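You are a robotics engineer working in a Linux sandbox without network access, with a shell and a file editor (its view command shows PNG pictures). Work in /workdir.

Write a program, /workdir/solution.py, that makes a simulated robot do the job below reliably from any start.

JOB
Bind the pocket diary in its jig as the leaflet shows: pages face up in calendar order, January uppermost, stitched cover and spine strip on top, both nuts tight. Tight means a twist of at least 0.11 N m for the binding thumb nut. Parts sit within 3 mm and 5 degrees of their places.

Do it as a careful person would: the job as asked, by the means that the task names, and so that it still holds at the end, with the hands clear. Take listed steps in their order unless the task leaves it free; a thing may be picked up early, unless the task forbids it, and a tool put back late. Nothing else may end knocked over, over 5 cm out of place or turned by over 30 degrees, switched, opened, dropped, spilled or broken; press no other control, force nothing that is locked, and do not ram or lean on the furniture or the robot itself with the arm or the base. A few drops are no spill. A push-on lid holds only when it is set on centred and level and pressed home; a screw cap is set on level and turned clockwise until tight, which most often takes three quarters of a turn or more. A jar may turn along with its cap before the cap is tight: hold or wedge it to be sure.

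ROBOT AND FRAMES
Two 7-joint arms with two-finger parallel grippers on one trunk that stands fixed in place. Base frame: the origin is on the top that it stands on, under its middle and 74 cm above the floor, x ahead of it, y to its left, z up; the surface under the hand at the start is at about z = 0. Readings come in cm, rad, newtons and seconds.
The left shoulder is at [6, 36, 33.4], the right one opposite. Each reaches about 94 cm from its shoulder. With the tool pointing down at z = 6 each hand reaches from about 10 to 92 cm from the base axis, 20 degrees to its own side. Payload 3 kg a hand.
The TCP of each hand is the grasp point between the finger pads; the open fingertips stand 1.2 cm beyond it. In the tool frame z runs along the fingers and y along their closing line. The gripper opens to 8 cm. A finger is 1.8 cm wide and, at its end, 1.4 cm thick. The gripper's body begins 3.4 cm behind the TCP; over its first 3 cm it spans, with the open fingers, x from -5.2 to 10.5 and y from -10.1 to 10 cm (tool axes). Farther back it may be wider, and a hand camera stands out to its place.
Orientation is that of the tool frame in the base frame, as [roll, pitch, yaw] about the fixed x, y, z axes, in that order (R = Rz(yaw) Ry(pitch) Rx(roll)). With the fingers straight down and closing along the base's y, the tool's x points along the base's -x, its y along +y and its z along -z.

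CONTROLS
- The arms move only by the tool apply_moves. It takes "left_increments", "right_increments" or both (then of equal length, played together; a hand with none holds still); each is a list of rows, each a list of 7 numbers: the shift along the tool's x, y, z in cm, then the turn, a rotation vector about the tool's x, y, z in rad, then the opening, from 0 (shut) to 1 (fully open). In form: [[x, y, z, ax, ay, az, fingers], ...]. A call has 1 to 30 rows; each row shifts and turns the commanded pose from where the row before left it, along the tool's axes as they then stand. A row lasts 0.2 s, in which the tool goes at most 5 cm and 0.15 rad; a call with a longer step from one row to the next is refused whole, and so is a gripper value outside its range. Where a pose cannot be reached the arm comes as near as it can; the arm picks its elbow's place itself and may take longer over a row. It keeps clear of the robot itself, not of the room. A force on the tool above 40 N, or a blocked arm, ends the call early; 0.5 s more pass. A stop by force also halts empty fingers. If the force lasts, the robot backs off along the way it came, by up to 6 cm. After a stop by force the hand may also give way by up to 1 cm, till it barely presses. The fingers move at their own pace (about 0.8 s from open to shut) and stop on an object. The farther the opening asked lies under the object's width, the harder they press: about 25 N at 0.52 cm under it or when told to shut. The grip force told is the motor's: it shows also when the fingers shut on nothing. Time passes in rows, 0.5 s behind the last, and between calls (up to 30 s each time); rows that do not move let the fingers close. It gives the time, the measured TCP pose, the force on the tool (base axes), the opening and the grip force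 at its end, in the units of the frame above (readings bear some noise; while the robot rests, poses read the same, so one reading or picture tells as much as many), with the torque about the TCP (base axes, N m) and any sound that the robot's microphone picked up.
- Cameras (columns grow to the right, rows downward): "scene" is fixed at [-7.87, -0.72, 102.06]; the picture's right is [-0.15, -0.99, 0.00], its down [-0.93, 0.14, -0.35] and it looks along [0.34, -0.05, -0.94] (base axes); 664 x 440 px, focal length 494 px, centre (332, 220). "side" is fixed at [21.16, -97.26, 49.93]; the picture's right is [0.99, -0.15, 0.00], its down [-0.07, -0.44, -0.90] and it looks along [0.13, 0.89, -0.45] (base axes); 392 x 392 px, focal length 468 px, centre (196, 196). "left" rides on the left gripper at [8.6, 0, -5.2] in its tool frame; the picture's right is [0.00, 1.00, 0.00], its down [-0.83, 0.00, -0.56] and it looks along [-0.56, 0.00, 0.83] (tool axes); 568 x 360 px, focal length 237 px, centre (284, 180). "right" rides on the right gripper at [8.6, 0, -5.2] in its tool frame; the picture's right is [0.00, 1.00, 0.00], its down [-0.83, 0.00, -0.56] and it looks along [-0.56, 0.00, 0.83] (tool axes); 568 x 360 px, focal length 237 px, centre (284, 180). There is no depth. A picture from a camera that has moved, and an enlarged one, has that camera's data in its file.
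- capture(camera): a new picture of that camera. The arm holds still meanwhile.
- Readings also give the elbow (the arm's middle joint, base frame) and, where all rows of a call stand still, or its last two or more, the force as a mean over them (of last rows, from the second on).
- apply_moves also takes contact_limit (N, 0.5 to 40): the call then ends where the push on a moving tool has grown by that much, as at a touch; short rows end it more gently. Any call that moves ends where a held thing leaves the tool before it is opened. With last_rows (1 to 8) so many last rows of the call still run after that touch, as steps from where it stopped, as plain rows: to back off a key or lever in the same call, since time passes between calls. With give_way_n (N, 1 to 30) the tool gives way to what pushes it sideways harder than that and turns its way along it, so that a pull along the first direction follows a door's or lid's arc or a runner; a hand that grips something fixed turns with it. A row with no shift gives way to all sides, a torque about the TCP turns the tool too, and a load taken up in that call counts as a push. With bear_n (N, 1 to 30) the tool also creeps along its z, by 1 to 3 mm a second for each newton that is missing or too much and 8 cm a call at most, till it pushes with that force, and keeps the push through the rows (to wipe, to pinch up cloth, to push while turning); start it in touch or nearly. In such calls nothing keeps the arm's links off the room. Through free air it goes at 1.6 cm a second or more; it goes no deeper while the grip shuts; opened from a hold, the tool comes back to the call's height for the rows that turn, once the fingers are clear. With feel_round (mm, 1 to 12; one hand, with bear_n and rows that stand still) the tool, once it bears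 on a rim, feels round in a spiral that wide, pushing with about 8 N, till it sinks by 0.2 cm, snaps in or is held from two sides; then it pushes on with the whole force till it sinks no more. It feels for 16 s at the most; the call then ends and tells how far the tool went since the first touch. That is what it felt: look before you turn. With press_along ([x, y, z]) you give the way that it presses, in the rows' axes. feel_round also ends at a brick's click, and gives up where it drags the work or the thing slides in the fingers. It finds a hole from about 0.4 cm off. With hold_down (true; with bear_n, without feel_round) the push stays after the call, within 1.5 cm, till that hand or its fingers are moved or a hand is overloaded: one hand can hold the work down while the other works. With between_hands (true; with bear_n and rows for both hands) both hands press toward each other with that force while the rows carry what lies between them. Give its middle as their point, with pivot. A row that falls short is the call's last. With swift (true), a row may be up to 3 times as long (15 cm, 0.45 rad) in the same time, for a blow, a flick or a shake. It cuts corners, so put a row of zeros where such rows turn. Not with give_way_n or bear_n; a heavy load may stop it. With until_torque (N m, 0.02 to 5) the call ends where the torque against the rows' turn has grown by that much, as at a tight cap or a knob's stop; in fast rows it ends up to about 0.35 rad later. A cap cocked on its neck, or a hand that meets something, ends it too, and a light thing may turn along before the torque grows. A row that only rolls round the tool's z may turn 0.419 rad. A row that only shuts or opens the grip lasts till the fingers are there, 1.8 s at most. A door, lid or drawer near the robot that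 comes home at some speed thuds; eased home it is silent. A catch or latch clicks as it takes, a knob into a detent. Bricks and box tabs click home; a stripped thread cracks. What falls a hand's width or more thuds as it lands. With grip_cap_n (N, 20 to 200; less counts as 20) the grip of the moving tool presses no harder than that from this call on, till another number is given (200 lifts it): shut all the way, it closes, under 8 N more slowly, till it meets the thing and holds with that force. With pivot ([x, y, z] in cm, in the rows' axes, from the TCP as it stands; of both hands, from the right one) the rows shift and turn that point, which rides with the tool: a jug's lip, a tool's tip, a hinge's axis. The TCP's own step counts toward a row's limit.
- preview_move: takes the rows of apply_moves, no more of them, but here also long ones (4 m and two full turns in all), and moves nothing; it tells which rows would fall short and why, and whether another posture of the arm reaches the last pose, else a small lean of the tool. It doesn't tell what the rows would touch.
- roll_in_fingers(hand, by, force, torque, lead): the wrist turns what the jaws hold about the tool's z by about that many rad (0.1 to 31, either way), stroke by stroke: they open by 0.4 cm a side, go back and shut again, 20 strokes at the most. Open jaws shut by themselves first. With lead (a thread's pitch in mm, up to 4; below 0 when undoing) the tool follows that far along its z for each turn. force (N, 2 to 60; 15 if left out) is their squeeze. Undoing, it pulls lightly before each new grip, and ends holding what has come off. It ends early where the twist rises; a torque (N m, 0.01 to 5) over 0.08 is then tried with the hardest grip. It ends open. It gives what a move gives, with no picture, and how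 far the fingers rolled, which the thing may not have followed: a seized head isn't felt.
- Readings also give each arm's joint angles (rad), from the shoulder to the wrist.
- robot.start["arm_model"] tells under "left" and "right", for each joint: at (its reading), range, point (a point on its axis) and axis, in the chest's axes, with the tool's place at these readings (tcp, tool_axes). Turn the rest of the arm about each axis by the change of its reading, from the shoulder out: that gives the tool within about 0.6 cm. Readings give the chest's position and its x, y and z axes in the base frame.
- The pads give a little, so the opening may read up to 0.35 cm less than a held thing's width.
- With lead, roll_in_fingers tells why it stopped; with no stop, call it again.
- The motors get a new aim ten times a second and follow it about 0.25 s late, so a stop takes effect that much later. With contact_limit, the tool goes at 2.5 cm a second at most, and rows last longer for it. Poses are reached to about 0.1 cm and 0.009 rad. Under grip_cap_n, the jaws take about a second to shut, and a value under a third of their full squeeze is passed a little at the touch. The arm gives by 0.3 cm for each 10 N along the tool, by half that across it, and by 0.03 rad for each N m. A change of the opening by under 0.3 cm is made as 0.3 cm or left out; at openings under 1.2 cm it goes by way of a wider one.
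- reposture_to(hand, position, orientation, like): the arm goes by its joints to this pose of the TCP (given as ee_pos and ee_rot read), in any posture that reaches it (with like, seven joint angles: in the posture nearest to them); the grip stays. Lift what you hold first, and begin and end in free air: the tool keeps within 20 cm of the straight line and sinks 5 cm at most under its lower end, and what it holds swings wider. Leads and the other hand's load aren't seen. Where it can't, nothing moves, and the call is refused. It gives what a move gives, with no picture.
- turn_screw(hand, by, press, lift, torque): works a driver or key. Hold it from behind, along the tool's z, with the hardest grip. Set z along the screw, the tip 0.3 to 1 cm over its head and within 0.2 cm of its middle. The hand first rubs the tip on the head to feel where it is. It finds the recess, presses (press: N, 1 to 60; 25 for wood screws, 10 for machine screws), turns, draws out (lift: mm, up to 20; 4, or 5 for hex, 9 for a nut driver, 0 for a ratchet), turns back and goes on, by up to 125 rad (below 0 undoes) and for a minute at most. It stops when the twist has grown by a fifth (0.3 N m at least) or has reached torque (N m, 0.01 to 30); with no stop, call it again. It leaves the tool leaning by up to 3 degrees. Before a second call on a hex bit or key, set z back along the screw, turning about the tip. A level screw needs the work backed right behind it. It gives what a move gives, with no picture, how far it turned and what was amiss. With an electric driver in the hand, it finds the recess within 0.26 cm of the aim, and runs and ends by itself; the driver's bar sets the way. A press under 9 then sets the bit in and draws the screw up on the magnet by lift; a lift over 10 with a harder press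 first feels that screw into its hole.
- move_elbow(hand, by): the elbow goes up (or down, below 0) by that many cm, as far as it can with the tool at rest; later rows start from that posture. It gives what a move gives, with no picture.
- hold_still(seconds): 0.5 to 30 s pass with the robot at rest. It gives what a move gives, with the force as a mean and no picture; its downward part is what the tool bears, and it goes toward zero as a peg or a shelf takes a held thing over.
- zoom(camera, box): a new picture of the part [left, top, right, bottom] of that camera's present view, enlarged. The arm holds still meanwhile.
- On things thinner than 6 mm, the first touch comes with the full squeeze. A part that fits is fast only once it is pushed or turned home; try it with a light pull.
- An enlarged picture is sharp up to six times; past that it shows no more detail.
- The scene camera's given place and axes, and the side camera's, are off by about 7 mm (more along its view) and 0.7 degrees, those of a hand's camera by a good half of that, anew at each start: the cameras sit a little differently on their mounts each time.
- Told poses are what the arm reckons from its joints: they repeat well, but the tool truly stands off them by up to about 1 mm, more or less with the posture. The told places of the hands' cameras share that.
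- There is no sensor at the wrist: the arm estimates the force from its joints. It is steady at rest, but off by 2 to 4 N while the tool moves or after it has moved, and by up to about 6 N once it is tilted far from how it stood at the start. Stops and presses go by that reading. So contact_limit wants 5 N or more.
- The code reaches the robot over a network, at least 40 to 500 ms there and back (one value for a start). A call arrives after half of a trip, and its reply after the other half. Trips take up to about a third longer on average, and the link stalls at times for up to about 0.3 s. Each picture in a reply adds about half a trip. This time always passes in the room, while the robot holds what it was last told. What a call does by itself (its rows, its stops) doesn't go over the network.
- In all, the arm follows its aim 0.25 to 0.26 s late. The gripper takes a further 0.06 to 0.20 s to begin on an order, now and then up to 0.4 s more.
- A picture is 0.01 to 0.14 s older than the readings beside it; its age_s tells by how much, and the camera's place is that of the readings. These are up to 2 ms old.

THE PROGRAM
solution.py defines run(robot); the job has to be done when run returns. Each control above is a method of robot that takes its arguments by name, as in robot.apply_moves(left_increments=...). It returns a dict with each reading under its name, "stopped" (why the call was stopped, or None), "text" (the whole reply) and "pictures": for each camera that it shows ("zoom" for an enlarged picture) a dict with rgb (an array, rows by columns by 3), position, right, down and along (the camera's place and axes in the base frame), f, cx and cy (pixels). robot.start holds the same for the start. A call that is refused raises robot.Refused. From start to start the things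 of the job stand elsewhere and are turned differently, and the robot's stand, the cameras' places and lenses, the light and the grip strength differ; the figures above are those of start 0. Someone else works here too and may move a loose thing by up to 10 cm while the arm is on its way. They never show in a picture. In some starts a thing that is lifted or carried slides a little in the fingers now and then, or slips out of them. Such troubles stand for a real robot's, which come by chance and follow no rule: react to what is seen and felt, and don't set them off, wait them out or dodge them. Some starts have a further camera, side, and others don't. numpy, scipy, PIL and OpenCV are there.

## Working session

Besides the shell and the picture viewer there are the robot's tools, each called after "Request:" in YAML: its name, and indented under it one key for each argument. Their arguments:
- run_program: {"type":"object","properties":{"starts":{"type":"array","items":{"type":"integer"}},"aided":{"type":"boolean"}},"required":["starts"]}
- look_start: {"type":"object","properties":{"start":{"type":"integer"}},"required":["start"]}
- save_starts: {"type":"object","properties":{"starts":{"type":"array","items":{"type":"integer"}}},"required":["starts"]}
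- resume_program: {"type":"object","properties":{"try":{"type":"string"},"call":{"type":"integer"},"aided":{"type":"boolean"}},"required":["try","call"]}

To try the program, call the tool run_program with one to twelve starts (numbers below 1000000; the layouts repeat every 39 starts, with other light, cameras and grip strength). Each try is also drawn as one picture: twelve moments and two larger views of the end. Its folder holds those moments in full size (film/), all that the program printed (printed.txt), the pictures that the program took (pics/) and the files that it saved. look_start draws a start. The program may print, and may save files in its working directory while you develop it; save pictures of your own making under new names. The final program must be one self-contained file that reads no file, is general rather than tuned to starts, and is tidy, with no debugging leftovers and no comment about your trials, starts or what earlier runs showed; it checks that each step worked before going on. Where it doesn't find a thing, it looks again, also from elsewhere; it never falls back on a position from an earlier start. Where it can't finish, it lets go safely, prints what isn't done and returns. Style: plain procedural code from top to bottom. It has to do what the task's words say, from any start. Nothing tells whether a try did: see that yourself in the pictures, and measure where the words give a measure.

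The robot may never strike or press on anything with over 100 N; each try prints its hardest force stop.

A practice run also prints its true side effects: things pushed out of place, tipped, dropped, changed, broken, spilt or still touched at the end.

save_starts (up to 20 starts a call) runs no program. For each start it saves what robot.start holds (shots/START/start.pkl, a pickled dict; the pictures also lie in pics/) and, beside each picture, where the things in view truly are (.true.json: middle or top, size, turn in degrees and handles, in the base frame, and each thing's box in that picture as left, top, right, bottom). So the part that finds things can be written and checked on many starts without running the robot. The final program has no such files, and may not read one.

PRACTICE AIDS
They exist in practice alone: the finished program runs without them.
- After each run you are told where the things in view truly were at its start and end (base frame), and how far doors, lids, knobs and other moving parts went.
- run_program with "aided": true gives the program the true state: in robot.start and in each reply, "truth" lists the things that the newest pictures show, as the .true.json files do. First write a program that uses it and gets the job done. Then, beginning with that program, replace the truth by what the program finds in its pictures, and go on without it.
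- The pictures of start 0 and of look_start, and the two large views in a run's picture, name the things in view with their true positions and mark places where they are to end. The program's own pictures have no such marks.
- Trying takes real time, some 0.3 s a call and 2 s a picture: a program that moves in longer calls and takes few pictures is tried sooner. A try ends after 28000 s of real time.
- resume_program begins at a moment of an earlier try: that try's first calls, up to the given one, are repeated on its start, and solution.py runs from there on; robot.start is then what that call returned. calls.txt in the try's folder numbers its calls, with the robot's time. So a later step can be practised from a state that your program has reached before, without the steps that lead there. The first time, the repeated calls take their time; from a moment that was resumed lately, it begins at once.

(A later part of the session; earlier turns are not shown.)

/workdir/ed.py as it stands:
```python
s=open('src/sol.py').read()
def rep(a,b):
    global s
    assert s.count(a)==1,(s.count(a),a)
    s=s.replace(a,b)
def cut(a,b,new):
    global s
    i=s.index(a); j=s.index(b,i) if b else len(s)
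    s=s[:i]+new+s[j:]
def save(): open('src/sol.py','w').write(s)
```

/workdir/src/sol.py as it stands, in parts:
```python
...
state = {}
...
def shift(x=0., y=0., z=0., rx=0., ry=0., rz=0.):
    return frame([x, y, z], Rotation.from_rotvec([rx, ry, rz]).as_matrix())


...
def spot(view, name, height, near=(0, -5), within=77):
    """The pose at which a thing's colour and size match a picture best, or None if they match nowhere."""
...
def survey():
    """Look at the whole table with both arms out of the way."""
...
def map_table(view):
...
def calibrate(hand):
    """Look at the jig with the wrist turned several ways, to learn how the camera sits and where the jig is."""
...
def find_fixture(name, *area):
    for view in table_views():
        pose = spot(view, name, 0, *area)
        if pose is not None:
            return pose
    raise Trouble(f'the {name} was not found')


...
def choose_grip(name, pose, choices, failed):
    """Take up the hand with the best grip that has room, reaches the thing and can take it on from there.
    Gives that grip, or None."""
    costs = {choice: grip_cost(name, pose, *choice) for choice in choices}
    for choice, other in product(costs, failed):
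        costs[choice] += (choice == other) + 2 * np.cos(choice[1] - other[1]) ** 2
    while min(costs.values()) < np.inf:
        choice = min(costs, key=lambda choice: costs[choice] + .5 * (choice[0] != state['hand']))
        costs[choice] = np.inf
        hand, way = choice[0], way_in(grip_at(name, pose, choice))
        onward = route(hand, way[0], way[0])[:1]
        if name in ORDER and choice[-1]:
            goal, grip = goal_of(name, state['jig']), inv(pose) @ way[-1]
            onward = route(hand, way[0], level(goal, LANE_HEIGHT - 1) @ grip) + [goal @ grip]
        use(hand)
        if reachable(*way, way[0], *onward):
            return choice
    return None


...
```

Request:
run_program:
  starts: [1012,1013,1014,1015,1016,1017,1018,1019,1020,1021,1022,1023]

```text
start 1012: the program ran to its end; ended at 873 s after 487 calls; force stops 1, the hardest at 40 N; side effects: none; picture: runs/076_start1012/film.png
truly, at the start (base frame, cm): back cover middle [42.9, 23.0, 4.1], turned -77.0 degrees; purple page block middle [24.2, -17.7, 2.2], turned -94.0 degrees; orange page block middle [27.4, 28.6, 2.2], turned -77.0 degrees; blue page block middle [38.6, -9.7, 2.2], turned -94.0 degrees; yellow page block middle [29.4, 19.9, 2.2], turned -77.0 degrees; green page block middle [38.0, -18.7, 2.2], turned -94.0 degrees; pink page block middle [40.8, 31.8, 2.2], turned -77.0 degrees; stitched front cover middle [24.8, -8.8, 2.2], turned -94.0 degrees; spine strip middle [36.6, -28.0, 1.8], turned -90.0 degrees; binding thumb nut middle [10.5, 0.0, 0.6], turned 131.0 degrees; binding thumb nut middle [39.3, -37.2, 0.6], turned 123.0 degrees; leaflet middle [62.6, 6.6, 13.3], turned -85.0 degrees; gathering board middle [35.1, 25.8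, 1.0], turned -77.0 degrees; cotton reel middle [67.6, -45.0, 2.8], turned -90.0 degrees; gathering board middle [31.4, -13.8, 1.0], turned -94.0 degrees; strip rest middle [31.6, -28.0, 0.8], turned -90.0 degrees
truly, at the end (base frame, cm): back cover middle [31.6, 5.0, 4.7], turned -90.0 degrees; purple page block middle [31.7, 5.0, 3.1], turned -90.0 degrees; orange page block middle [31.6, 5.0, 3.5], turned -90.0 degrees; blue page block middle [31.6, 5.0, 3.9], turned -90.0 degrees; yellow page block middle [31.6, 5.0, 4.3], turned -90.0 degrees; green page block middle [31.6, 5.0, 4.7], turned -90.0 degrees; pink page block middle [31.6, 5.0, 5.1], turned -90.0 degrees; stitched front cover middle [31.6, 5.0, 5.4], turned -90.0 degrees; spine strip middle [31.6, 6.9, 5.8], turned -90.0 degrees; binding thumb nut middle [34.9, 6.9, 6.6], turned -9.0 degrees; binding thumb nut middle [28.3, 6.9, 6.6], turned -60.0 degrees
The diary is bound and both nuts are tight.

start 1013: the program ran to its end; ended at 735 s after 438 calls; force stops 0; side effects: none; picture: runs/076_start1013/film.png
truly, at the start (base frame, cm): back cover middle [36.5, 15.8, 4.1], turned -105.0 degrees; purple page block middle [19.6, -20.9, 2.2], turned -93.0 degrees; orange page block middle [25.6, 28.2, 2.2], turned -105.0 degrees; blue page block middle [33.9, -12.7, 2.2], turned -93.0 degrees; yellow page block middle [23.2, 19.5, 2.2], turned -105.0 degrees; green page block middle [33.4, -21.7, 2.2], turned -93.0 degrees; pink page block middle [38.9, 24.6, 2.2], turned -105.0 degrees; stitched front cover middle [20.1, -12.0, 2.2], turned -93.0 degrees; spine strip middle [31.6, -35.4, 1.8], turned -73.0 degrees; binding thumb nut middle [43.1, -12.3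, 0.6], turned 4.0 degrees; binding thumb nut middle [42.1, -4.9, 0.6], turned 92.0 degrees; leaflet middle [58.0, -2.4, 13.3], turned -94.0 degrees; gathering board middle [31.0, 22.0, 1.0], turned -105.0 degrees
truly, at the end (base frame, cm): back cover middle [26.6, 0.0, 4.7], turned -90.0 degrees; purple page block middle [26.7, 0.0, 3.1], turned -90.0 degrees; orange page block middle [26.6, 0.0, 3.5], turned -90.0 degrees; blue page block middle [26.7, 0.0, 3.9], turned -90.0 degrees; yellow page block middle [26.6, 0.0, 4.3], turned -90.0 degrees; pink page block middle [26.6, 0.0, 5.1], turned -90.0 degrees; stitched front cover middle [26.6, -0.1, 5.4], turned -90.0 degrees; spine strip middle [26.6, 1.8, 5.8], turned -90.0 degrees; binding thumb nut middle [29.9, 1.9, 6.6], turned -7.0 degrees; binding thumb nut middle [23.3, 1.9, 6.6], turned 53.0 degrees
The diary is bound and both nuts are tight.

start 1014: the program ran to its end; ended at 845 s after 458 calls; force stops 0; side effects: none; picture: runs/076_start1014/film.png
truly, at the start (base frame, cm): back cover middle [37.4, 14.1, 4.1], turned -80.0 degrees; purple page block middle [22.3, -26.4, 2.2], turned -89.0 degrees; orange page block middle [22.2, 20.5, 2.2], turned -80.0 degrees; blue page block middle [35.9, -17.2, 2.2], turned -89.0 degrees; yellow page block middle [23.9, 11.6, 2.2], turned -80.0 degrees; green page block middle [36.1, -26.2, 2.2], turned -89.0 degrees; pink page block middle [35.8, 23.0, 2.2], turned -80.0 degrees; stitched front cover middle [22.1, -17.4, 2.2], turned -89.0 degrees; spine strip middle [37.3, -37.5, 1.8], turned -97.0 degrees; binding thumb nut middle [47.4, -21.9, 0.6], turned -172.0 degrees; binding thumb nut middle [38.3, -49.5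, 0.6], turned -27.0 degrees; leaflet middle [63.0, -0.4, 13.3], turned -98.0 degrees; strip rest middle [32.3, -36.9, 0.8], turned -97.0 degrees; cotton reel middle [67.6, -55.0, 2.8], turned -90.0 degrees; gathering board middle [29.1, -21.8, 1.0], turned -89.0 degrees; cotton reel middle [62.6, -62.0, 2.8], turned -90.0 degrees
truly, at the end (base frame, cm): back cover middle [31.6, -5.0, 4.7], turned -90.0 degrees; purple page block middle [31.7, -5.0, 3.1], turned -90.0 degrees; orange page block middle [31.7, -5.0, 3.5], turned -90.0 degrees; blue page block middle [31.7, -5.0, 3.9], turned -90.0 degrees; yellow page block middle [31.7, -5.0, 4.3], turned -90.0 degrees; green page block middle [31.7, -5.0, 4.7], turned -90.0 degrees; pink page block middle [31.7, -5.0, 5.1], turned -90.0 degrees; stitched front cover middle [31.7, -5.1, 5.4], turned -90.0 degrees; spine strip middle [31.7, -3.2, 5.8], turned -90.0 degrees; binding thumb nut middle [34.9, -3.1, 6.6], turned 10.0 degrees; binding thumb nut middle [28.3, -3.1, 6.6], turned 162.0 degrees
The diary is bound and both nuts are tight.

start 1015: the program ran to its end; ended at 869 s after 496 calls; force stops 0; side effects: none; picture: runs/076_start1015/film.png
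truly, at the start (base frame, cm): back cover middle [33.9, 1.4, 4.1], turned -99.0 degrees; purple page block middle [22.1, -38.6, 2.2], turned -88.0 degrees; orange page block middle [21.7, 12.5, 2.2], turned -99.0 degrees; blue page block middle [35.6, -29.2, 2.2], turned -88.0 degrees; yellow page block middle [20.3, 3.6, 2.2], turned -99.0 degrees; green page block middle [35.9, -38.2, 2.2], turned -88.0 degrees; pink page block middle [35.3, 10.3, 2.2], turned -99.0 degrees; stitched front cover middle [21.8, -29.7, 2.2], turned -88.0 degrees; spine strip middle [27.3, -52.2, 1.8], turned -107.0 degrees; binding thumb nut middle [42.6, -15.8, 0.6], turned 33.0 degrees; binding thumb nut middle [20.8, -21.0, 0.6], turned 60.0 degrees; leaflet middle [60.0, -27.7, 13.3], turned -76.0 degrees; gathering board middle [28.9, -33.9, 1.0], turned -88.0 degrees; gathering board middle [27.8, 6.9, 1.0], turned -99.0 degrees; strip rest middle [22.5, -50.7, 0.8], turned -107.0 degrees; cotton reel middle [67.6, -65.0, 2.8], turned -90.0 degrees
truly, at the end (base frame, cm): back cover middle [31.6, -15.0, 4.7], turned -90.0 degrees; purple page block middle [31.6, -15.0, 3.1], turned -90.0 degrees; orange page block middle [31.6, -15.0, 3.5], turned -90.0 degrees; blue page block middle [31.6, -15.0, 3.9], turned -90.0 degrees; yellow page block middle [31.6, -15.0, 4.3], turned -90.0 degrees; green page block middle [31.6, -15.0, 4.7], turned -90.0 degrees; pink page block middle [31.6, -15.0, 5.1], turned -90.0 degrees; stitched front cover middle [31.6, -15.0, 5.4], turned -90.0 degrees; spine strip middle [31.6, -13.1, 5.8], turned -90.0 degrees; binding thumb nut middle [28.3, -13.1, 6.6], turned -34.0 degrees; binding thumb nut middle [34.9, -13.1, 6.6], turned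 19.0 degrees
The diary is bound and both nuts are tight.

start 1016: the program ran to its end; ended at 2414 s after 1216 calls; force stops 0; side effects: none; picture: runs/076_start1016/film.png
truly, at the start (base frame, cm): back cover middle [34.9, 12.9, 4.1], turned -67.0 degrees; purple page block middle [27.0, -27.1, 2.2], turned -94.0 degrees; orange page block middle [18.7, 15.9, 2.2], turned -67.0 degrees; blue page block middle [41.5, -19.1, 2.2], turned -94.0 degrees; yellow page block middle [22.2, 7.6, 2.2], turned -67.0 degrees; green page block middle [40.8, -28.1, 2.2], turned -94.0 degrees; pink page block middle [31.5, 21.2, 2.2], turned -67.0 degrees; stitched front cover middle [27.7, -18.1, 2.2], turned -94.0 degrees; spine strip middle [43.7, -41.2, 1.8], turned -81.0 degrees; binding thumb nut middle [6.2, -12.9, 0.6], turned 52.0 degrees; binding thumb nut middle [21.8, -36.8, 0.6], turned 53.0 degrees; leaflet middle [64.7, -14.1, 13.3], turned -89.0 degrees; strip rest middle [38.8, -42.0, 0.8], turned -81.0 degrees; gathering board middle [34.2, -23.1, 1.0], turned -94.0 degrees; cotton reel middle [67.6, -55.0, 2.8], turned -90.0 degrees; gathering board middle [26.8, 14.4, 1.0], turned -67.0 degrees
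truly, at the end (base frame, cm): back cover middle [31.6, -5.0, 4.7], turned -90.0 degrees; purple page block middle [31.6, -5.0, 3.1], turned -90.0 degrees; orange page block middle [31.7, -5.0, 3.5], turned -90.0 degrees; blue page block middle [31.6, -5.0, 3.9], turned -90.0 degrees; yellow page block middle [31.6, -5.0, 4.3], turned -90.0 degrees; green page block middle [31.7, -5.0, 4.7], turned -90.0 degrees; pink page block middle [31.6, -5.0, 5.1], turned -90.0 degrees; stitched front cover middle [31.6, -5.1, 5.4], turned -90.0 degrees; spine strip middle [38.7, -24.5, 0.8], turned 82.0 degrees; binding thumb nut middle [6.2, -12.9, 0.6], turned 52.0 degrees; binding thumb nut middle [21.8, -36.8, 0.6], turned 53.0 degrees
Not finished: the spine strip was not found or could not be picked up. The diary still lacks: spine strip, two tight nuts.

start 1017: the program ran to its end; ended at 972 s after 545 calls; force stops 0; side effects: none; picture: runs/076_start1017/film.png
truly, at the start (base frame, cm): back cover middle [43.1, 32.8, 4.1], turned -84.0 degrees; purple page block middle [20.9, -8.9, 2.2], turned -86.0 degrees; orange page block middle [28.4, 40.4, 2.2], turned -84.0 degrees; blue page block middle [34.1, 0.9, 2.2], turned -86.0 degrees; yellow page block middle [29.3, 31.4, 2.2], turned -84.0 degrees; green page block middle [34.7, -8.0, 2.2], turned -86.0 degrees; pink page block middle [42.1, 41.8, 2.2], turned -84.0 degrees; stitched front cover middle [20.3, 0.0, 2.2], turned -86.0 degrees; spine strip middle [36.6, -18.0, 1.8], turned -90.0 degrees; binding thumb nut middle [15.8, 19.8, 0.6], turned -22.0 degrees; binding thumb nut middle [19.5, -24.8, 0.6], turned 144.0 degrees; leaflet middle [64.0, 12.5, 13.3], turned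 -85.0 degrees; gathering board middle [35.7, 36.6, 1.0], turned -84.0 degrees
truly, at the end (base frame, cm): back cover middle [31.6, 15.0, 4.7], turned -90.0 degrees; purple page block middle [31.6, 15.0, 3.1], turned -90.0 degrees; orange page block middle [31.6, 15.0, 3.5], turned -89.0 degrees; blue page block middle [31.7, 15.0, 3.9], turned -89.0 degrees; yellow page block middle [31.6, 15.0, 4.3], turned -89.0 degrees; green page block middle [31.6, 15.0, 4.7], turned -89.0 degrees; pink page block middle [31.7, 15.0, 5.1], turned -89.0 degrees; stitched front cover middle [31.6, 15.0, 5.4], turned -90.0 degrees; spine strip middle [31.6, 16.9, 5.8], turned -90.0 degrees; binding thumb nut middle [34.9, 16.9, 6.6], turned 151.0 degrees; binding thumb nut middle [28.3, 16.9, 6.6], turned 95.0 degrees
The diary is bound and both nuts are tight.

start 1018: the program ran to its end; ended at 891 s after 457 calls; force stops 0; side effects: none; picture: runs/076_start1018/film.png
truly, at the start (base frame, cm): back cover middle [34.5, 20.6, 4.1], turned -73.0 degrees; purple page block middle [28.2, -17.2, 2.2], turned -82.0 degrees; orange page block middle [18.6, 25.3, 2.2], turned -73.0 degrees; blue page block middle [40.6, -6.3, 2.2], turned -82.0 degrees; yellow page block middle [21.2, 16.6, 2.2], turned -73.0 degrees; green page block middle [41.8, -15.2, 2.2], turned -82.0 degrees; pink page block middle [31.8, 29.3, 2.2], turned -73.0 degrees; stitched front cover middle [26.9, -8.3, 2.2], turned -82.0 degrees; spine strip middle [36.7, -29.4, 1.8], turned -97.0 degrees; binding thumb nut middle [19.4, 3.8, 0.6], turned -41.0 degrees; binding thumb nut middle [9.4, -23.1, 0.6], turned -8.0 degrees; leaflet middle [66.0, 1.9, 13.3], turned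 -91.0 degrees; gathering board middle [26.5, 22.9, 1.0], turned -73.0 degrees; gathering board middle [34.4, -11.8, 1.0], turned -82.0 degrees; cotton reel middle [67.6, -45.0, 2.8], turned -90.0 degrees; strip rest middle [31.7, -28.8, 0.8], turned -97.0 degrees
truly, at the end (base frame, cm): back cover middle [31.6, 5.0, 4.7], turned -90.0 degrees; purple page block middle [31.7, 5.1, 3.1], turned -90.0 degrees; orange page block middle [31.6, 5.1, 3.5], turned -90.0 degrees; blue page block middle [31.6, 5.1, 3.9], turned -90.0 degrees; yellow page block middle [31.6, 5.1, 4.3], turned -90.0 degrees; green page block middle [31.6, 5.1, 4.7], turned -90.0 degrees; pink page block middle [31.6, 5.1, 5.1], turned -90.0 degrees; stitched front cover middle [31.6, 5.0, 5.4], turned -90.0 degrees; spine strip middle [31.6, 6.9, 5.8], turned -90.0 degrees; binding thumb nut middle [28.3, 6.9, 6.6], turned -76.0 degrees; binding thumb nut middle [34.9, 6.9, 6.6], turned -28.0 degrees
The diary is bound and both nuts are tight.

start 1019: the program ran to its end; ended at 892 s after 456 calls; force stops 0; side effects: none; picture: runs/076_start1019/film.png
truly, at the start (base frame, cm): back cover middle [33.9, 16.9, 4.1], turned -89.0 degrees; purple page block middle [25.7, -17.7, 2.2], turned -93.0 degrees; orange page block middle [20.0, 25.7, 2.2], turned -89.0 degrees; blue page block middle [39.9, -9.4, 2.2], turned -93.0 degrees; yellow page block middle [20.1, 16.7, 2.2], turned -89.0 degrees; green page block middle [39.5, -18.4, 2.2], turned -93.0 degrees; pink page block middle [33.8, 26.0, 2.2], turned -89.0 degrees; stitched front cover middle [26.2, -8.8, 2.2], turned -93.0 degrees; spine strip middle [38.4, -27.6, 1.8], turned -90.0 degrees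; binding thumb nut middle [28.9, -35.1, 0.6], turned -67.0 degrees; binding thumb nut middle [12.6, -2.4, 0.6], turned -140.0 degrees; leaflet middle [63.5, -5.8, 13.3], turned -93.0 degrees; cotton reel middle [67.6, -45.0, 2.8], turned -90.0 degrees
truly, at the end (base frame, cm): back cover middle [31.6, 5.0, 4.7], turned -90.0 degrees; purple page block middle [31.7, 5.0, 3.1], turned -91.0 degrees; orange page block middle [31.6, 5.0, 3.5], turned -90.0 degrees; blue page block middle [31.7, 5.0, 3.9], turned -90.0 degrees; yellow page block middle [31.7, 5.0, 4.3], turned -90.0 degrees; green page block middle [31.7, 5.0, 4.7], turned -90.0 degrees; pink page block middle [31.7, 5.0, 5.1], turned -90.0 degrees; stitched front cover middle [31.7, 5.0, 5.4], turned -90.0 degrees; spine strip middle [31.7, 6.9, 5.8], turned -90.0 degrees; binding thumb nut middle [34.9, 6.9, 6.6], turned -60.0 degrees; binding thumb nut middle [28.3, 6.9, 6.6], turned 27.0 degrees
The diary is bound and both nuts are tight.

start 1020: the program ran to its end; ended at 868 s after 497 calls; force stops 1, the hardest at 40 N; side effects: none; picture: runs/076_start1020/film.png
truly, at the start (base frame, cm): back cover middle [44.4, 14.8, 4.1], turned -87.0 degrees; purple page block middle [18.4, -23.0, 2.2], turned -91.0 degrees; orange page block middle [30.2, 23.2, 2.2], turned -87.0 degrees; blue page block middle [32.4, -14.2, 2.2], turned -91.0 degrees; yellow page block middle [30.6, 14.2, 2.2], turned -87.0 degrees; green page block middle [32.2, -23.2, 2.2], turned -91.0 degrees; pink page block middle [44.0, 23.9, 2.2], turned -87.0 degrees; stitched front cover middle [18.6, -14.0, 2.2], turned -91.0 degrees; spine strip middle [36.6, -33.0, 1.8], turned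 -90.0 degrees; binding thumb nut middle [16.9, -33.8, 0.6], turned -76.0 degrees; binding thumb nut middle [45.4, 0.9, 0.6], turned 28.0 degrees; leaflet middle [62.7, -5.0, 13.3], turned -89.0 degrees; gathering board middle [37.3, 19.0, 1.0], turned -87.0 degrees
truly, at the end (base frame, cm): back cover middle [31.6, 0.0, 4.7], turned -90.0 degrees; purple page block middle [31.6, 0.0, 3.1], turned -90.0 degrees; orange page block middle [31.7, 0.0, 3.5], turned -90.0 degrees; blue page block middle [31.7, 0.0, 3.9], turned -90.0 degrees; yellow page block middle [31.7, 0.0, 4.3], turned -90.0 degrees; green page block middle [31.7, 0.0, 4.7], turned -90.0 degrees; pink page block middle [31.7, 0.0, 5.1], turned -90.0 degrees; stitched front cover middle [31.7, -0.1, 5.4], turned -90.0 degrees; spine strip middle [31.7, 1.8, 5.8], turned -90.0 degrees; binding thumb nut middle [34.9, 1.9, 6.6], turned 96.0 degrees; binding thumb nut middle [28.3, 1.9, 6.6], turned 24.0 degrees
The diary is bound and both nuts are tight.

start 1021: the program ran to its end; ended at 827 s after 461 calls; force stops 0; side effects: none; picture: runs/076_start1021/film.png
truly, at the start (base frame, cm): back cover middle [41.9, 24.4, 4.1], turned -74.0 degrees; purple page block middle [26.5, -16.5, 2.2], turned -94.0 degrees; orange page block middle [26.1, 29.3, 2.2], turned -74.0 degrees; blue page block middle [40.9, -8.4, 2.2], turned -94.0 degrees; yellow page block middle [28.6, 20.7, 2.2], turned -74.0 degrees; green page block middle [40.3, -17.4, 2.2], turned -94.0 degrees; pink page block middle [39.4, 33.1, 2.2], turned -74.0 degrees; stitched front cover middle [27.2, -7.5, 2.2], turned -94.0 degrees; spine strip middle [37.9, -29.7, 1.8], turned -55.0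 degrees; binding thumb nut middle [27.6, -36.2, 1.2], turned 49.0 degrees; binding thumb nut middle [17.7, -8.9, 0.6], turned 144.0 degrees; leaflet middle [62.3, -1.8, 13.3], turned -97.0 degrees; gathering board middle [33.7, -12.5, 1.0], turned -94.0 degrees; gathering board middle [34.0, 26.9, 1.0], turned -74.0 degrees
truly, at the end (base frame, cm): back cover middle [31.6, 5.0, 4.7], turned -90.0 degrees; purple page block middle [31.6, 5.0, 3.1], turned -90.0 degrees; orange page block middle [31.6, 5.0, 3.5], turned -90.0 degrees; blue page block middle [31.6, 5.0, 3.9], turned -90.0 degrees; yellow page block middle [31.6, 5.0, 4.3], turned -90.0 degrees; green page block middle [31.6, 5.0, 4.7], turned -90.0 degrees; pink page block middle [31.6, 5.0, 5.1], turned -89.0 degrees; stitched front cover middle [31.6, 4.9, 5.4], turned -90.0 degrees; spine strip middle [31.6, 6.8, 5.8], turned -90.0 degrees; binding thumb nut middle [28.3, 6.9, 6.6], turned -5.0 degrees; binding thumb nut middle [34.9, 6.9, 6.6], turned 119.0 degrees
The diary is bound and both nuts are tight.

start 1022: the program ran to its end; ended at 772 s after 438 calls; force stops 0; side effects: none; picture: runs/076_start1022/film.png
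truly, at the start (base frame, cm): back cover middle [39.0, 23.4, 4.1], turned -76.0 degrees; purple page block middle [16.4, -14.9, 2.2], turned -94.0 degrees; orange page block middle [23.4, 28.8, 2.2], turned -76.0 degrees; blue page block middle [30.8, -6.9, 2.2], turned -94.0 degrees; yellow page block middle [25.6, 20.1, 2.2], turned -76.0 degrees; green page block middle [30.2, -15.8, 2.2], turned -94.0 degrees; pink page block middle [36.8, 32.2, 2.2], turned -76.0 degrees; stitched front cover middle [17.0, -6.0, 2.2], turned -94.0 degrees; spine strip middle [31.8, -27.3, 1.8], turned -88.0 degrees; binding thumb nut middle [28.8, -37.3, 0.6], turned 132.0 degrees; binding thumb nut middle [23.7, -33.6, 0.6], turned 136.0 degrees; leaflet middle [60.3, 14.1, 13.3], turned -90.0 degrees; gathering board middle [31.2, 26.1, 1.0], turned -76.0 degrees; gathering board middle [23.6, -10.9, 1.0], turned -94.0 degrees; strip rest middle [26.8, -27.5, 0.8], turned -88.0 degrees
truly, at the end (base frame, cm): back cover middle [31.6, 5.0, 4.7], turned -90.0 degrees; purple page block middle [31.6, 5.1, 3.1], turned -90.0 degrees; orange page block middle [31.6, 5.0, 3.5], turned -90.0 degrees; blue page block middle [31.6, 5.0, 3.9], turned -90.0 degrees; yellow page block middle [31.6, 5.0, 4.3], turned -90.0 degrees; green page block middle [31.6, 5.0, 4.7], turned -90.0 degrees; pink page block middle [31.6, 5.0, 5.1], turned -90.0 degrees; stitched front cover middle [31.6, 5.0, 5.4], turned -90.0 degrees; spine strip middle [31.6, 6.8, 5.8], turned -90.0 degrees; binding thumb nut middle [28.3, 6.9, 6.6], turned 87.0 degrees; binding thumb nut middle [34.9, 6.9, 6.6], turned 147.0 degrees
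The diary is bound and both nuts are tight.

start 1023: the program ran to its end; ended at 834 s after 494 calls; force stops 0; side effects: none; picture: runs/076_start1023/film.png
truly, at the start (base frame, cm): back cover middle [37.1, 17.1, 4.1], turned -88.0 degrees; purple page block middle [25.5, -19.2, 2.2], turned -89.0 degrees; orange page block middle [22.9, 25.6, 2.2], turned -88.0 degrees; blue page block middle [39.2, -10.0, 2.2], turned -89.0 degrees; yellow page block middle [23.3, 16.6, 2.2], turned -88.0 degrees; green page block middle [39.3, -19.0, 2.2], turned -89.0 degrees; pink page block middle [36.7, 26.1, 2.2], turned -88.0 degrees; stitched front cover middle [25.4, -10.2, 2.2], turned -89.0 degrees; spine strip middle [36.6, -28.0, 1.8], turned -90.0 degrees; binding thumb nut middle [37.0, -35.1, 0.6], turned -135.0 degrees; binding thumb nut middle [14.8, -4.3, 0.6], turned 107.0 degrees; leaflet middle [59.5, 3.0, 13.3], turned -93.0 degrees; gathering board middle [32.4, -14.6, 1.0], turned -89.0 degrees; gathering board middle [30.0, 21.3, 1.0], turned -88.0 degrees; cotton reel middle [67.6, -45.0, 2.8], turned -90.0 degrees
truly, at the end (base frame, cm): back cover middle [31.6, 5.0, 4.7], turned -90.0 degrees; purple page block middle [31.7, 5.0, 3.1], turned -90.0 degrees; orange page block middle [31.7, 5.0, 3.5], turned -90.0 degrees; blue page block middle [31.6, 5.0, 3.9], turned -90.0 degrees; yellow page block middle [31.7, 5.0, 4.3], turned -90.0 degrees; green page block middle [31.7, 5.0, 4.7], turned -90.0 degrees; pink page block middle [31.7, 5.0, 5.1], turned -90.0 degrees; stitched front cover middle [31.6, 4.9, 5.4], turned -90.0 degrees; spine strip middle [31.6, 6.8, 5.8], turned -90.0 degrees; binding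 thumb nut middle [28.3, 6.9, 6.6], turned -71.0 degrees; binding thumb nut middle [34.9, 6.9, 6.6], turned 67.0 degrees
The diary is bound and both nuts are tight.
```

View /workdir/runs/076_start1016/film.png

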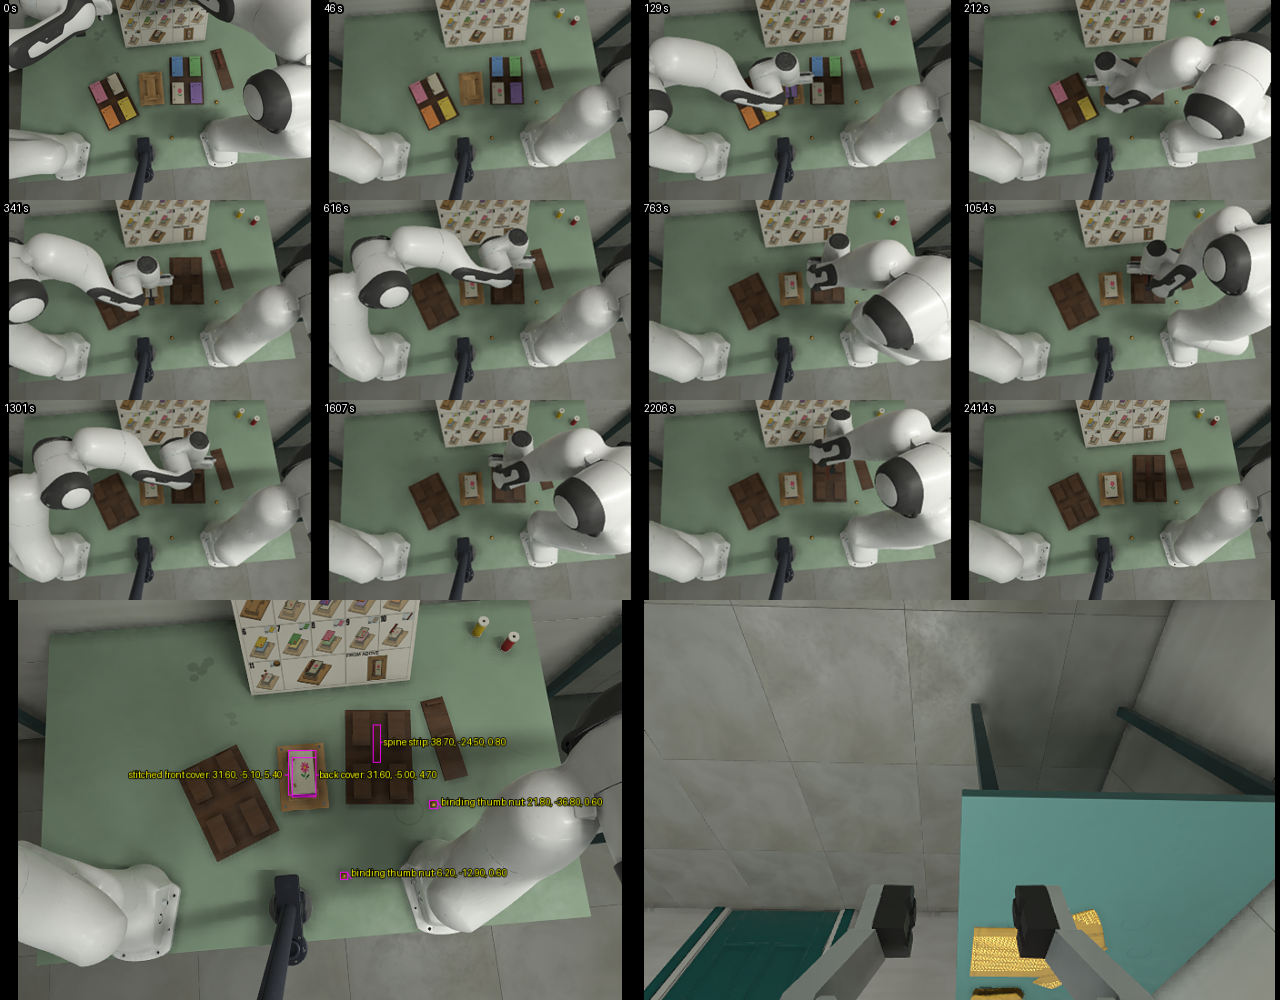

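```bash
cd /workdir; ls runs/076_start1016 runs/076_start1016/film; ls runs/076_start1016/pics | wc -l; wc -l runs/076_start1016/calls.txt; sed -n '255,300p' runs/076_start1016/calls.txt | cut -c1-170
```

```text
runs/076_start1016:
calls.txt
film
film.png
pics
printed.txt
solution.py

runs/076_start1016/film:
00_0s.png
01_46s.png
02_129s.png
03_212s.png
04_341s.png
05_616s.png
06_763s.png
07_1054s.png
08_1301s.png
09_1607s.png
10_2206s.png
11_2414s.png
606
1216 runs/076_start1016/calls.txt
255 370.9 s apply_moves
256 370.9 s capture
257 371.7 s apply_moves
258 372.6 s apply_moves
259 374.9 s apply_moves
260 376.6 s apply_moves
261 376.7 s capture
262 380.5 s apply_moves
263 385.1 s reposture_to
264 385.2 s capture
265 396.0 s reposture_to
266 396.1 s preview_move
267 398.4 s apply_moves
268 398.4 s capture
269 403.2 s preview_move
270 404.4 s apply_moves
271 404.4 s capture
272 407.8 s apply_moves
273 407.8 s capture
274 410.5 s apply_moves
275 411.2 s apply_moves
276 411.9 s apply_moves
277 413.0 s apply_moves
278 417.6 s preview_move
279 418.7 s apply_moves
280 418.8 s capture
281 422.1 s apply_moves
282 422.1 s capture
283 424.7 s apply_moves
284 425.4 s apply_moves
285 426.2 s apply_moves
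286 427.1 s apply_moves
287 431.2 s preview_move
288 437.9 s apply_moves
289 438.0 s capture
290 441.4 s apply_moves
291 441.4 s capture
292 444.1 s apply_moves
293 444.8 s apply_moves
294 445.6 s apply_moves
295 446.6 s apply_moves
296 456.0 s apply_moves
297 461.9 s reposture_to
298 466.6 s reposture_to
299 466.7 s preview_move
300 472.4 s apply_moves
```

```bash
cd /workdir && sed -n '232,264p' runs/076_start1016/calls.txt | tr '\n' ';'; ls runs/076_start1016/pics | grep png | sed -n '60,90p' | tr '\n' ' '
```

```text
232 334.3 s capture;233 335.2 s apply_moves;234 335.2 s capture;235 336.1 s apply_moves;236 336.1 s capture;237 336.9 s apply_moves;238 337.0 s capture;239 337.8 s apply_moves;240 337.8 s capture;241 339.6 s apply_moves;242 339.7 s capture;243 340.7 s apply_moves;244 341.6 s apply_moves;245 341.6 s capture;246 350.5 s apply_moves;247 355.4 s reposture_to;248 360.2 s reposture_to;249 360.3 s preview_move;250 362.2 s apply_moves;251 362.3 s capture;252 365.8 s apply_moves;253 365.8 s capture;254 369.7 s apply_moves;255 370.9 s apply_moves;256 370.9 s capture;257 371.7 s apply_moves;258 372.6 s apply_moves;259 374.9 s apply_moves;260 376.6 s apply_moves;261 376.7 s capture;262 380.5 s apply_moves;263 385.1 s reposture_to;264 385.2 s capture;1109_left.png 110_left.png 1116_left.png 1118_left.png 1125_left.png 1127_left.png 1135_left.png 1137_left.png 1144_left.png 1146_left.png 1156_right.png 1158_right.png 1165_right.png 1167_right.png 1174_right.png 1176_right.png 1184_right.png 1186_right.png 118_right.png 1196_left.png 1199_left.png 1202_left.png 1204_left.png 1211_left.png 1213_left.png 121_right.png 1220_left.png 1222_left.png 1229_left.png 1231_left.png 1242_right.png 
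```

```bash
cd /workdir && python3 - <<'E'
import glob,re,os
from PIL import Image, ImageDraw
fs=sorted(glob.glob('runs/076_start1016/pics/*.png'),key=lambda f:int(os.path.basename(f).split('_')[0]))
sel=[f for f in fs if 245<=int(os.path.basename(f).split('_')[0])<=315][:12]
print([os.path.basename(f) for f in sel])
W,H=426,270
S=Image.new('RGB',(W*3,H*4))
for i,f in enumerate(sel):
    im=Image.open(f).convert('RGB').resize((W,H)); ImageDraw.Draw(im).text((4,4),os.path.basename(f),fill=(255,255,0)); S.paste(im,(i%3*W,i//3*H))
S.save('x_1016.png')
E
```

```text
['247_right.png', '254_left.png', '257_left.png', '260_left.png', '264_left.png', '266_left.png', '268_left.png', '270_left.png', '272_left.png', '274_left.png', '276_left.png', '280_left.png']
```

View /workdir/x_1016.png

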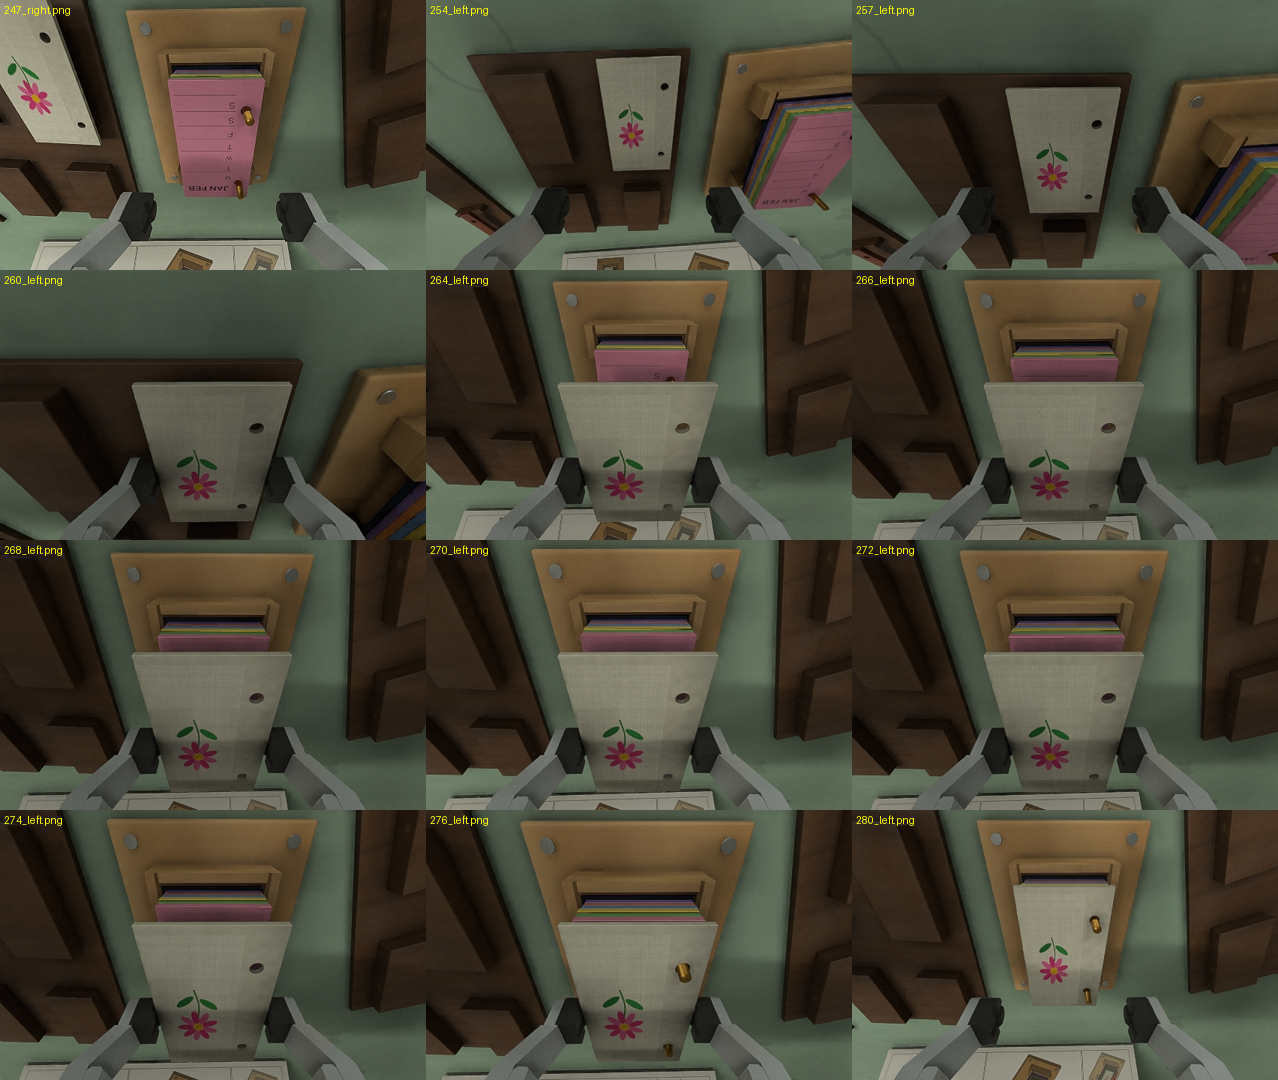

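```bash
cd /workdir && python3 - <<'E'
import glob,re,os
from PIL import Image, ImageDraw
fs=sorted(glob.glob('runs/076_start1016/pics/*.png'),key=lambda f:int(os.path.basename(f).split('_')[0]))
sel=[f for f in fs if 282<=int(os.path.basename(f).split('_')[0])][:12]
print([os.path.basename(f) for f in sel])
W,H=426,270
S=Image.new('RGB',(W*3,H*4))
for i,f in enumerate(sel):
    im=Image.open(f).convert('RGB').point(lambda v:min(255,int(v*1.6))).resize((W,H)); ImageDraw.Draw(im).text((4,4),os.path.basename(f),fill=(255,255,0)); S.paste(im,(i%3*W,i//3*H))
S.save('x_1016b.png')
E
```

```text
['287_right.png', '289_right.png', '292_right.png', '297_right.png', '301_scene.png', '305_right.png', '308_right.png', '311_right.png', '318_right.png', '320_right.png', '328_right.png', '330_right.png']
```

View /workdir/x_1016b.png

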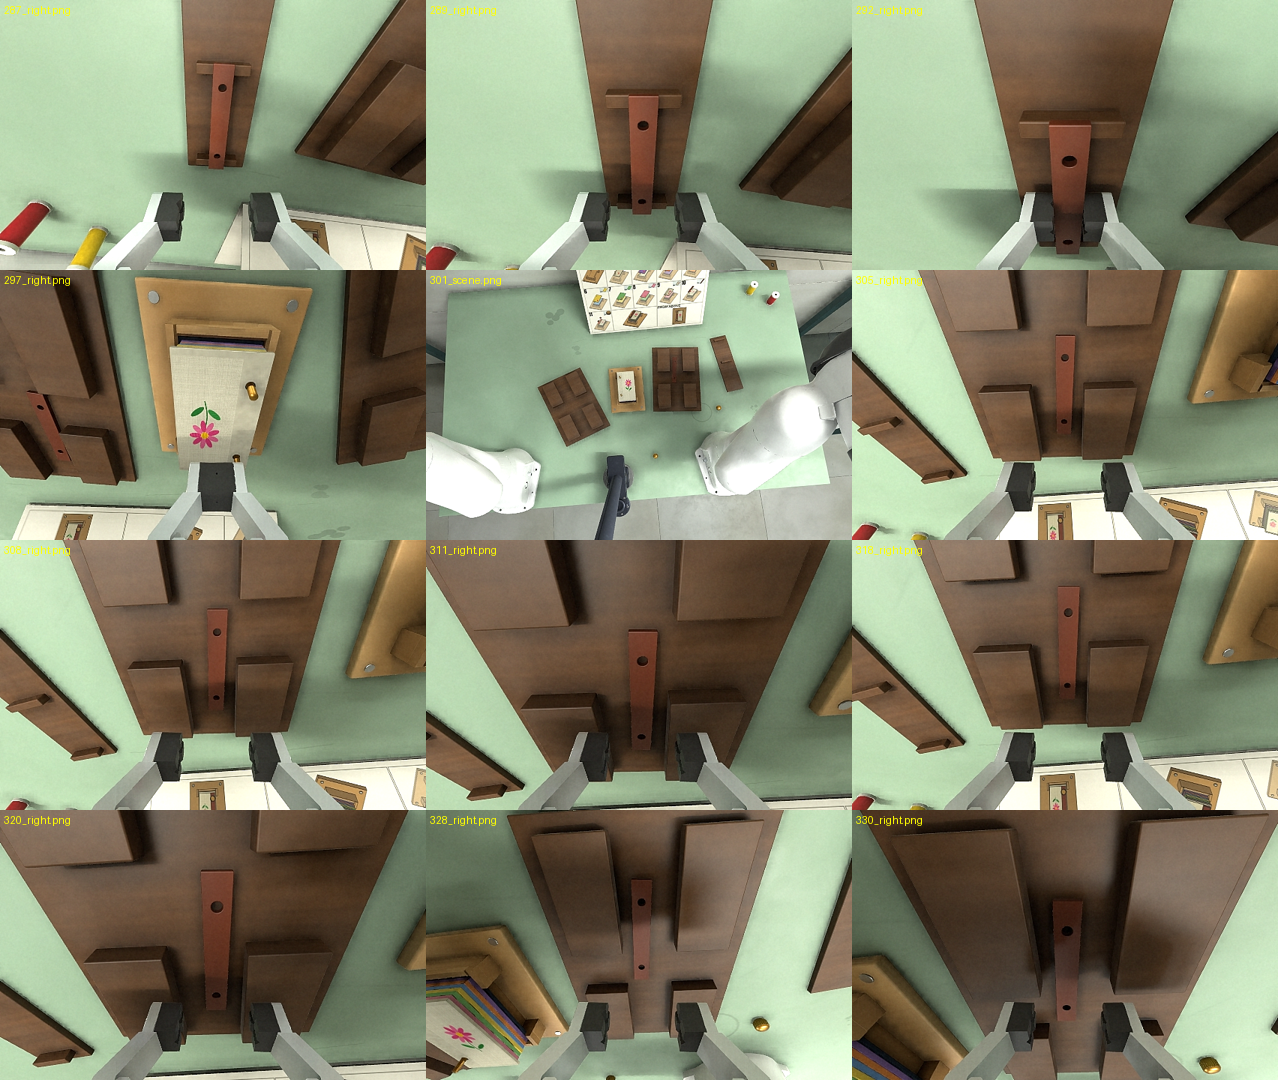

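```bash
cd /workdir; cp src/sol.py src/sol_v4.py; python3 - <<'E'
exec(open('ed.py').read())
rep('''    Gives that grip, or None."""
    costs = {choice''','''    Grips from the same side or at the same spot as failed ones come later. Gives that grip, or None."""
    costs = {choice''')
rep('''        costs[choice] += (choice == other) + 2 * np.cos(choice[1] - other[1]) ** 2
''','''        costs[choice] += (choice == other) + 2 * np.cos(choice[1] - other[1]) ** 2
        costs[choice] += max(0, 3 - abs(choice[3] - other[3]))
''')
save()
E
diff src/sol_v4.py src/sol.py; cat mk.sh; tail -25 runs/070_start1006/solution.py; sed -n 508,588p src/sol.py
```

```text
665c665
<     Gives that grip, or None."""
---
>     Grips from the same side or at the same spot as failed ones come later. Gives that grip, or None."""
668a669
>         costs[choice] += max(0, 3 - abs(choice[3] - other[3]))
#!/bin/sh
cat src/sol.py src/debug.py $1 > solution.py; python3 -c "import ast;ast.parse(open('solution.py').read())"
        elif name == 'calibrate': _p(' mount', state['mount'][a[0]][:3, 3], np.degrees(Rotation.from_matrix(state['mount'][a[0]][:3, :3]).as_rotvec()), _s(state['jig']), state['mat'][a[0]])
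        elif name == 'fit':
            if len(a[3]) == 9: _p(' calib share', _s(out[1]), len(a[0]))
        else: _p('=', name, _s(out))
        return out
    globals()[name] = g
for _n in ('refine', 'spot', 'choose_grip', 'fingers', 'calibrate', 'fit', 'is_seated', 'close_on', 'nut_is_down', 'how_nut_rests', 'is_upright'):
    _wrap(_n)
for _n in ('stack', 'pick', 'thread', 'set_down', 'fasten', 'start_nut', 'screw_down', 'survey', 'fetch', 'tighten', 'move_nuts_clear', 'sweep', 'push_clear', 'plan_push'):
    _wrap(_n, True)
_look = look
def look(*a, **k):
    v = _look(*a, **k); _D['n'] += 1; v['n'] = _D['n']
    d = {k: (x.astype(np.uint8) if k in ('rgb', 'clear') else x) for k, x in v.items()}
    d['jpg'] = cv2.imencode('.jpg', d.pop('rgb'), [1, 97, cv2.IMWRITE_JPEG_SAMPLING_FACTOR, cv2.IMWRITE_JPEG_SAMPLING_FACTOR_444])[1]; d['clear'] = cv2.imencode('.png', d['clear'])[1]
    d['truth'] = _D['truth']; _D.setdefault('views', {})[v['n']] = d
    return v
_run = run
def run(robot):
    try:
        _run(_Robot(robot))
    except Exception:
        print(_tb.format_exc()[-(900 if "SystemError" not in _tb.format_exc() else 22):])
    _pickle.dump((_D.get('views'), {k: state.get(k) for k in ('mat', 'mount', 'jig', 'leaflet', 'seat', 'top')}), open('x_views.pkl', 'wb'))
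    _p('real', round(_time.time() - _D['t0']), {k: round(v) for k, v in _D.items() if isinstance(v, (int, float))}, 'cpu', round(_time.process_time()))
def survey():
    """Look at the whole table with both arms out of the way."""
    park()
    view = state['survey'] = look('scene')
    state['mat'].setdefault('scene', mat_colour([view]))
    map_table(view)
    return view


def map_table(view):
    rgb, seen = from_above(view, .6)
    wooden = np.maximum(likeness(view, rgb, 'board'), likeness(view, rgb, 'jig')) * seen > .4
    wooden = cv2.morphologyEx(wooden.astype(np.float32), cv2.MORPH_OPEN, np.ones((3, 3)))
    rgb, seen = from_above(view, 0)
    bare = cv2.medianBlur((likeness(view, rgb, 'mat') * seen > .3).astype(np.float32), 5)
    state['maps'].update(wood=cv2.GaussianBlur(wooden, (0, 0), .5 / CELL), mat=bare)


def calibrate(hand):
    """Look at the jig with the wrist turned several ways, to learn how the camera sits and where the jig is."""
    use(hand)
    views = []
    for yaw, height in [(0, 16), (-.9, 10), (0, 10), (.9, 13), (1.8, 10)]:
        pose = in_lane(*state['jig'][:2, 3], height, -SIDE[hand] * yaw)
        if reachable(pose) and travel(pose):
            views.append(look())
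    if len(views) < 3:
        raise Trouble(f'the {hand} hand does not reach the jig')
    state['mat'][hand] = mat_colour(views)
    guess, _ = refine(views, 'jig', state['jig'], (2, 2, 0, 0, 0, .05), (40, 20, 10))
    x, share = fit(views, 'jig', lambda x, view: inv(view['told'] @ shift(*x[:6])) @ guess @ shift(*x[6:8], rz=x[8]),
                   (.4, .4, .4, .01, .01, .01, .5, .5, .02), (20, 10, 5, 3, 3))
    if share < .4:
        raise Trouble(f'the {hand} camera does not see the jig clearly')
    state['mount'][hand] = shift(*x[:6])
    state['jig'] = guess @ shift(*x[6:8], rz=x[8])


def table_views():
    """Pictures of the table: the last survey, new ones, of which one is offered again for its next best matches,
    then what the hands' cameras see from several places."""
    yield state['survey']
    yield survey()
    yield from [survey()] * 3
    for hand in ('right', 'left'):
        for y, yaw in [(20, 0), (20, 2.6), (55, 2.6), (55, 0), (-5, 0), (-5, 2.6)]:
            use(hand)
            pose = in_lane(30, SIDE[hand] * y, 26, -SIDE[hand] * yaw)
            if reachable(pose) and travel(pose):
                view = look()
                state['mat'].setdefault(hand, mat_colour([view]))
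                yield view


def find_fixture(name, *area):
    for view in table_views():
        pose = spot(view, name, 0, *area)
        if pose is not None:
            return pose
    raise Trouble(f'the {name} was not found')


def set_up():
    """Find the jig and the leaflet, bring all cameras into agreement on the jig and note where the mat is free."""
    for hand in SIDE:
        state['hand'] = hand
        raise_by(max(OVER_LEAFLET - tool()[2, 3], 0))
        park()
    survey()
    state['jig'] = find_fixture('jig')
    for hand in ('right', 'left'):
        calibrate(hand)
    view = state['survey']
    jig = spot(view, 'jig', 0, state['jig'][:2, 3], 5)
    if jig is not None:
        state['mount']['scene'] = inv(view['told']) @ shift(*(state['jig'] - jig)[:3, 3]) @ view['told']
    map_table(view)
    state['maps']['free'] = state['maps']['mat']
    state['leaflet'] = find_fixture('leaflet', (60, 0), 40)
```

```bash
cd /workdir && cat > exp/r1016.py <<'E'


_stack0 = stack
def stack(name):
    if name == 'spine strip':
        _stack0(name); raise SystemError('stacked')
def move_nuts_clear(): pass
def set_up():
    state['top'] = 5.6
    survey()
    state['jig'] = find_fixture('jig')
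    for hand in ('right', 'left'):
        calibrate(hand)
    view = state['survey']
    jig = spot(view, 'jig', 0, state['jig'][:2, 3], 5)
    if jig is not None:
        state['mount']['scene'] = inv(view['told']) @ shift(*(state['jig'] - jig)[:3, 3]) @ view['told']
    map_table(view)
    state['maps']['free'] = state['maps']['mat']
    state['leaflet'] = find_fixture('leaflet', (60, 0), 40)
_call0 = call
def call(*a, **k):
    if state['reading']['clock'] > 720: raise SystemError('time')
    return _call0(*a, **k)
E
./mk.sh exp/r1016.py
```

```text
(no output)
```

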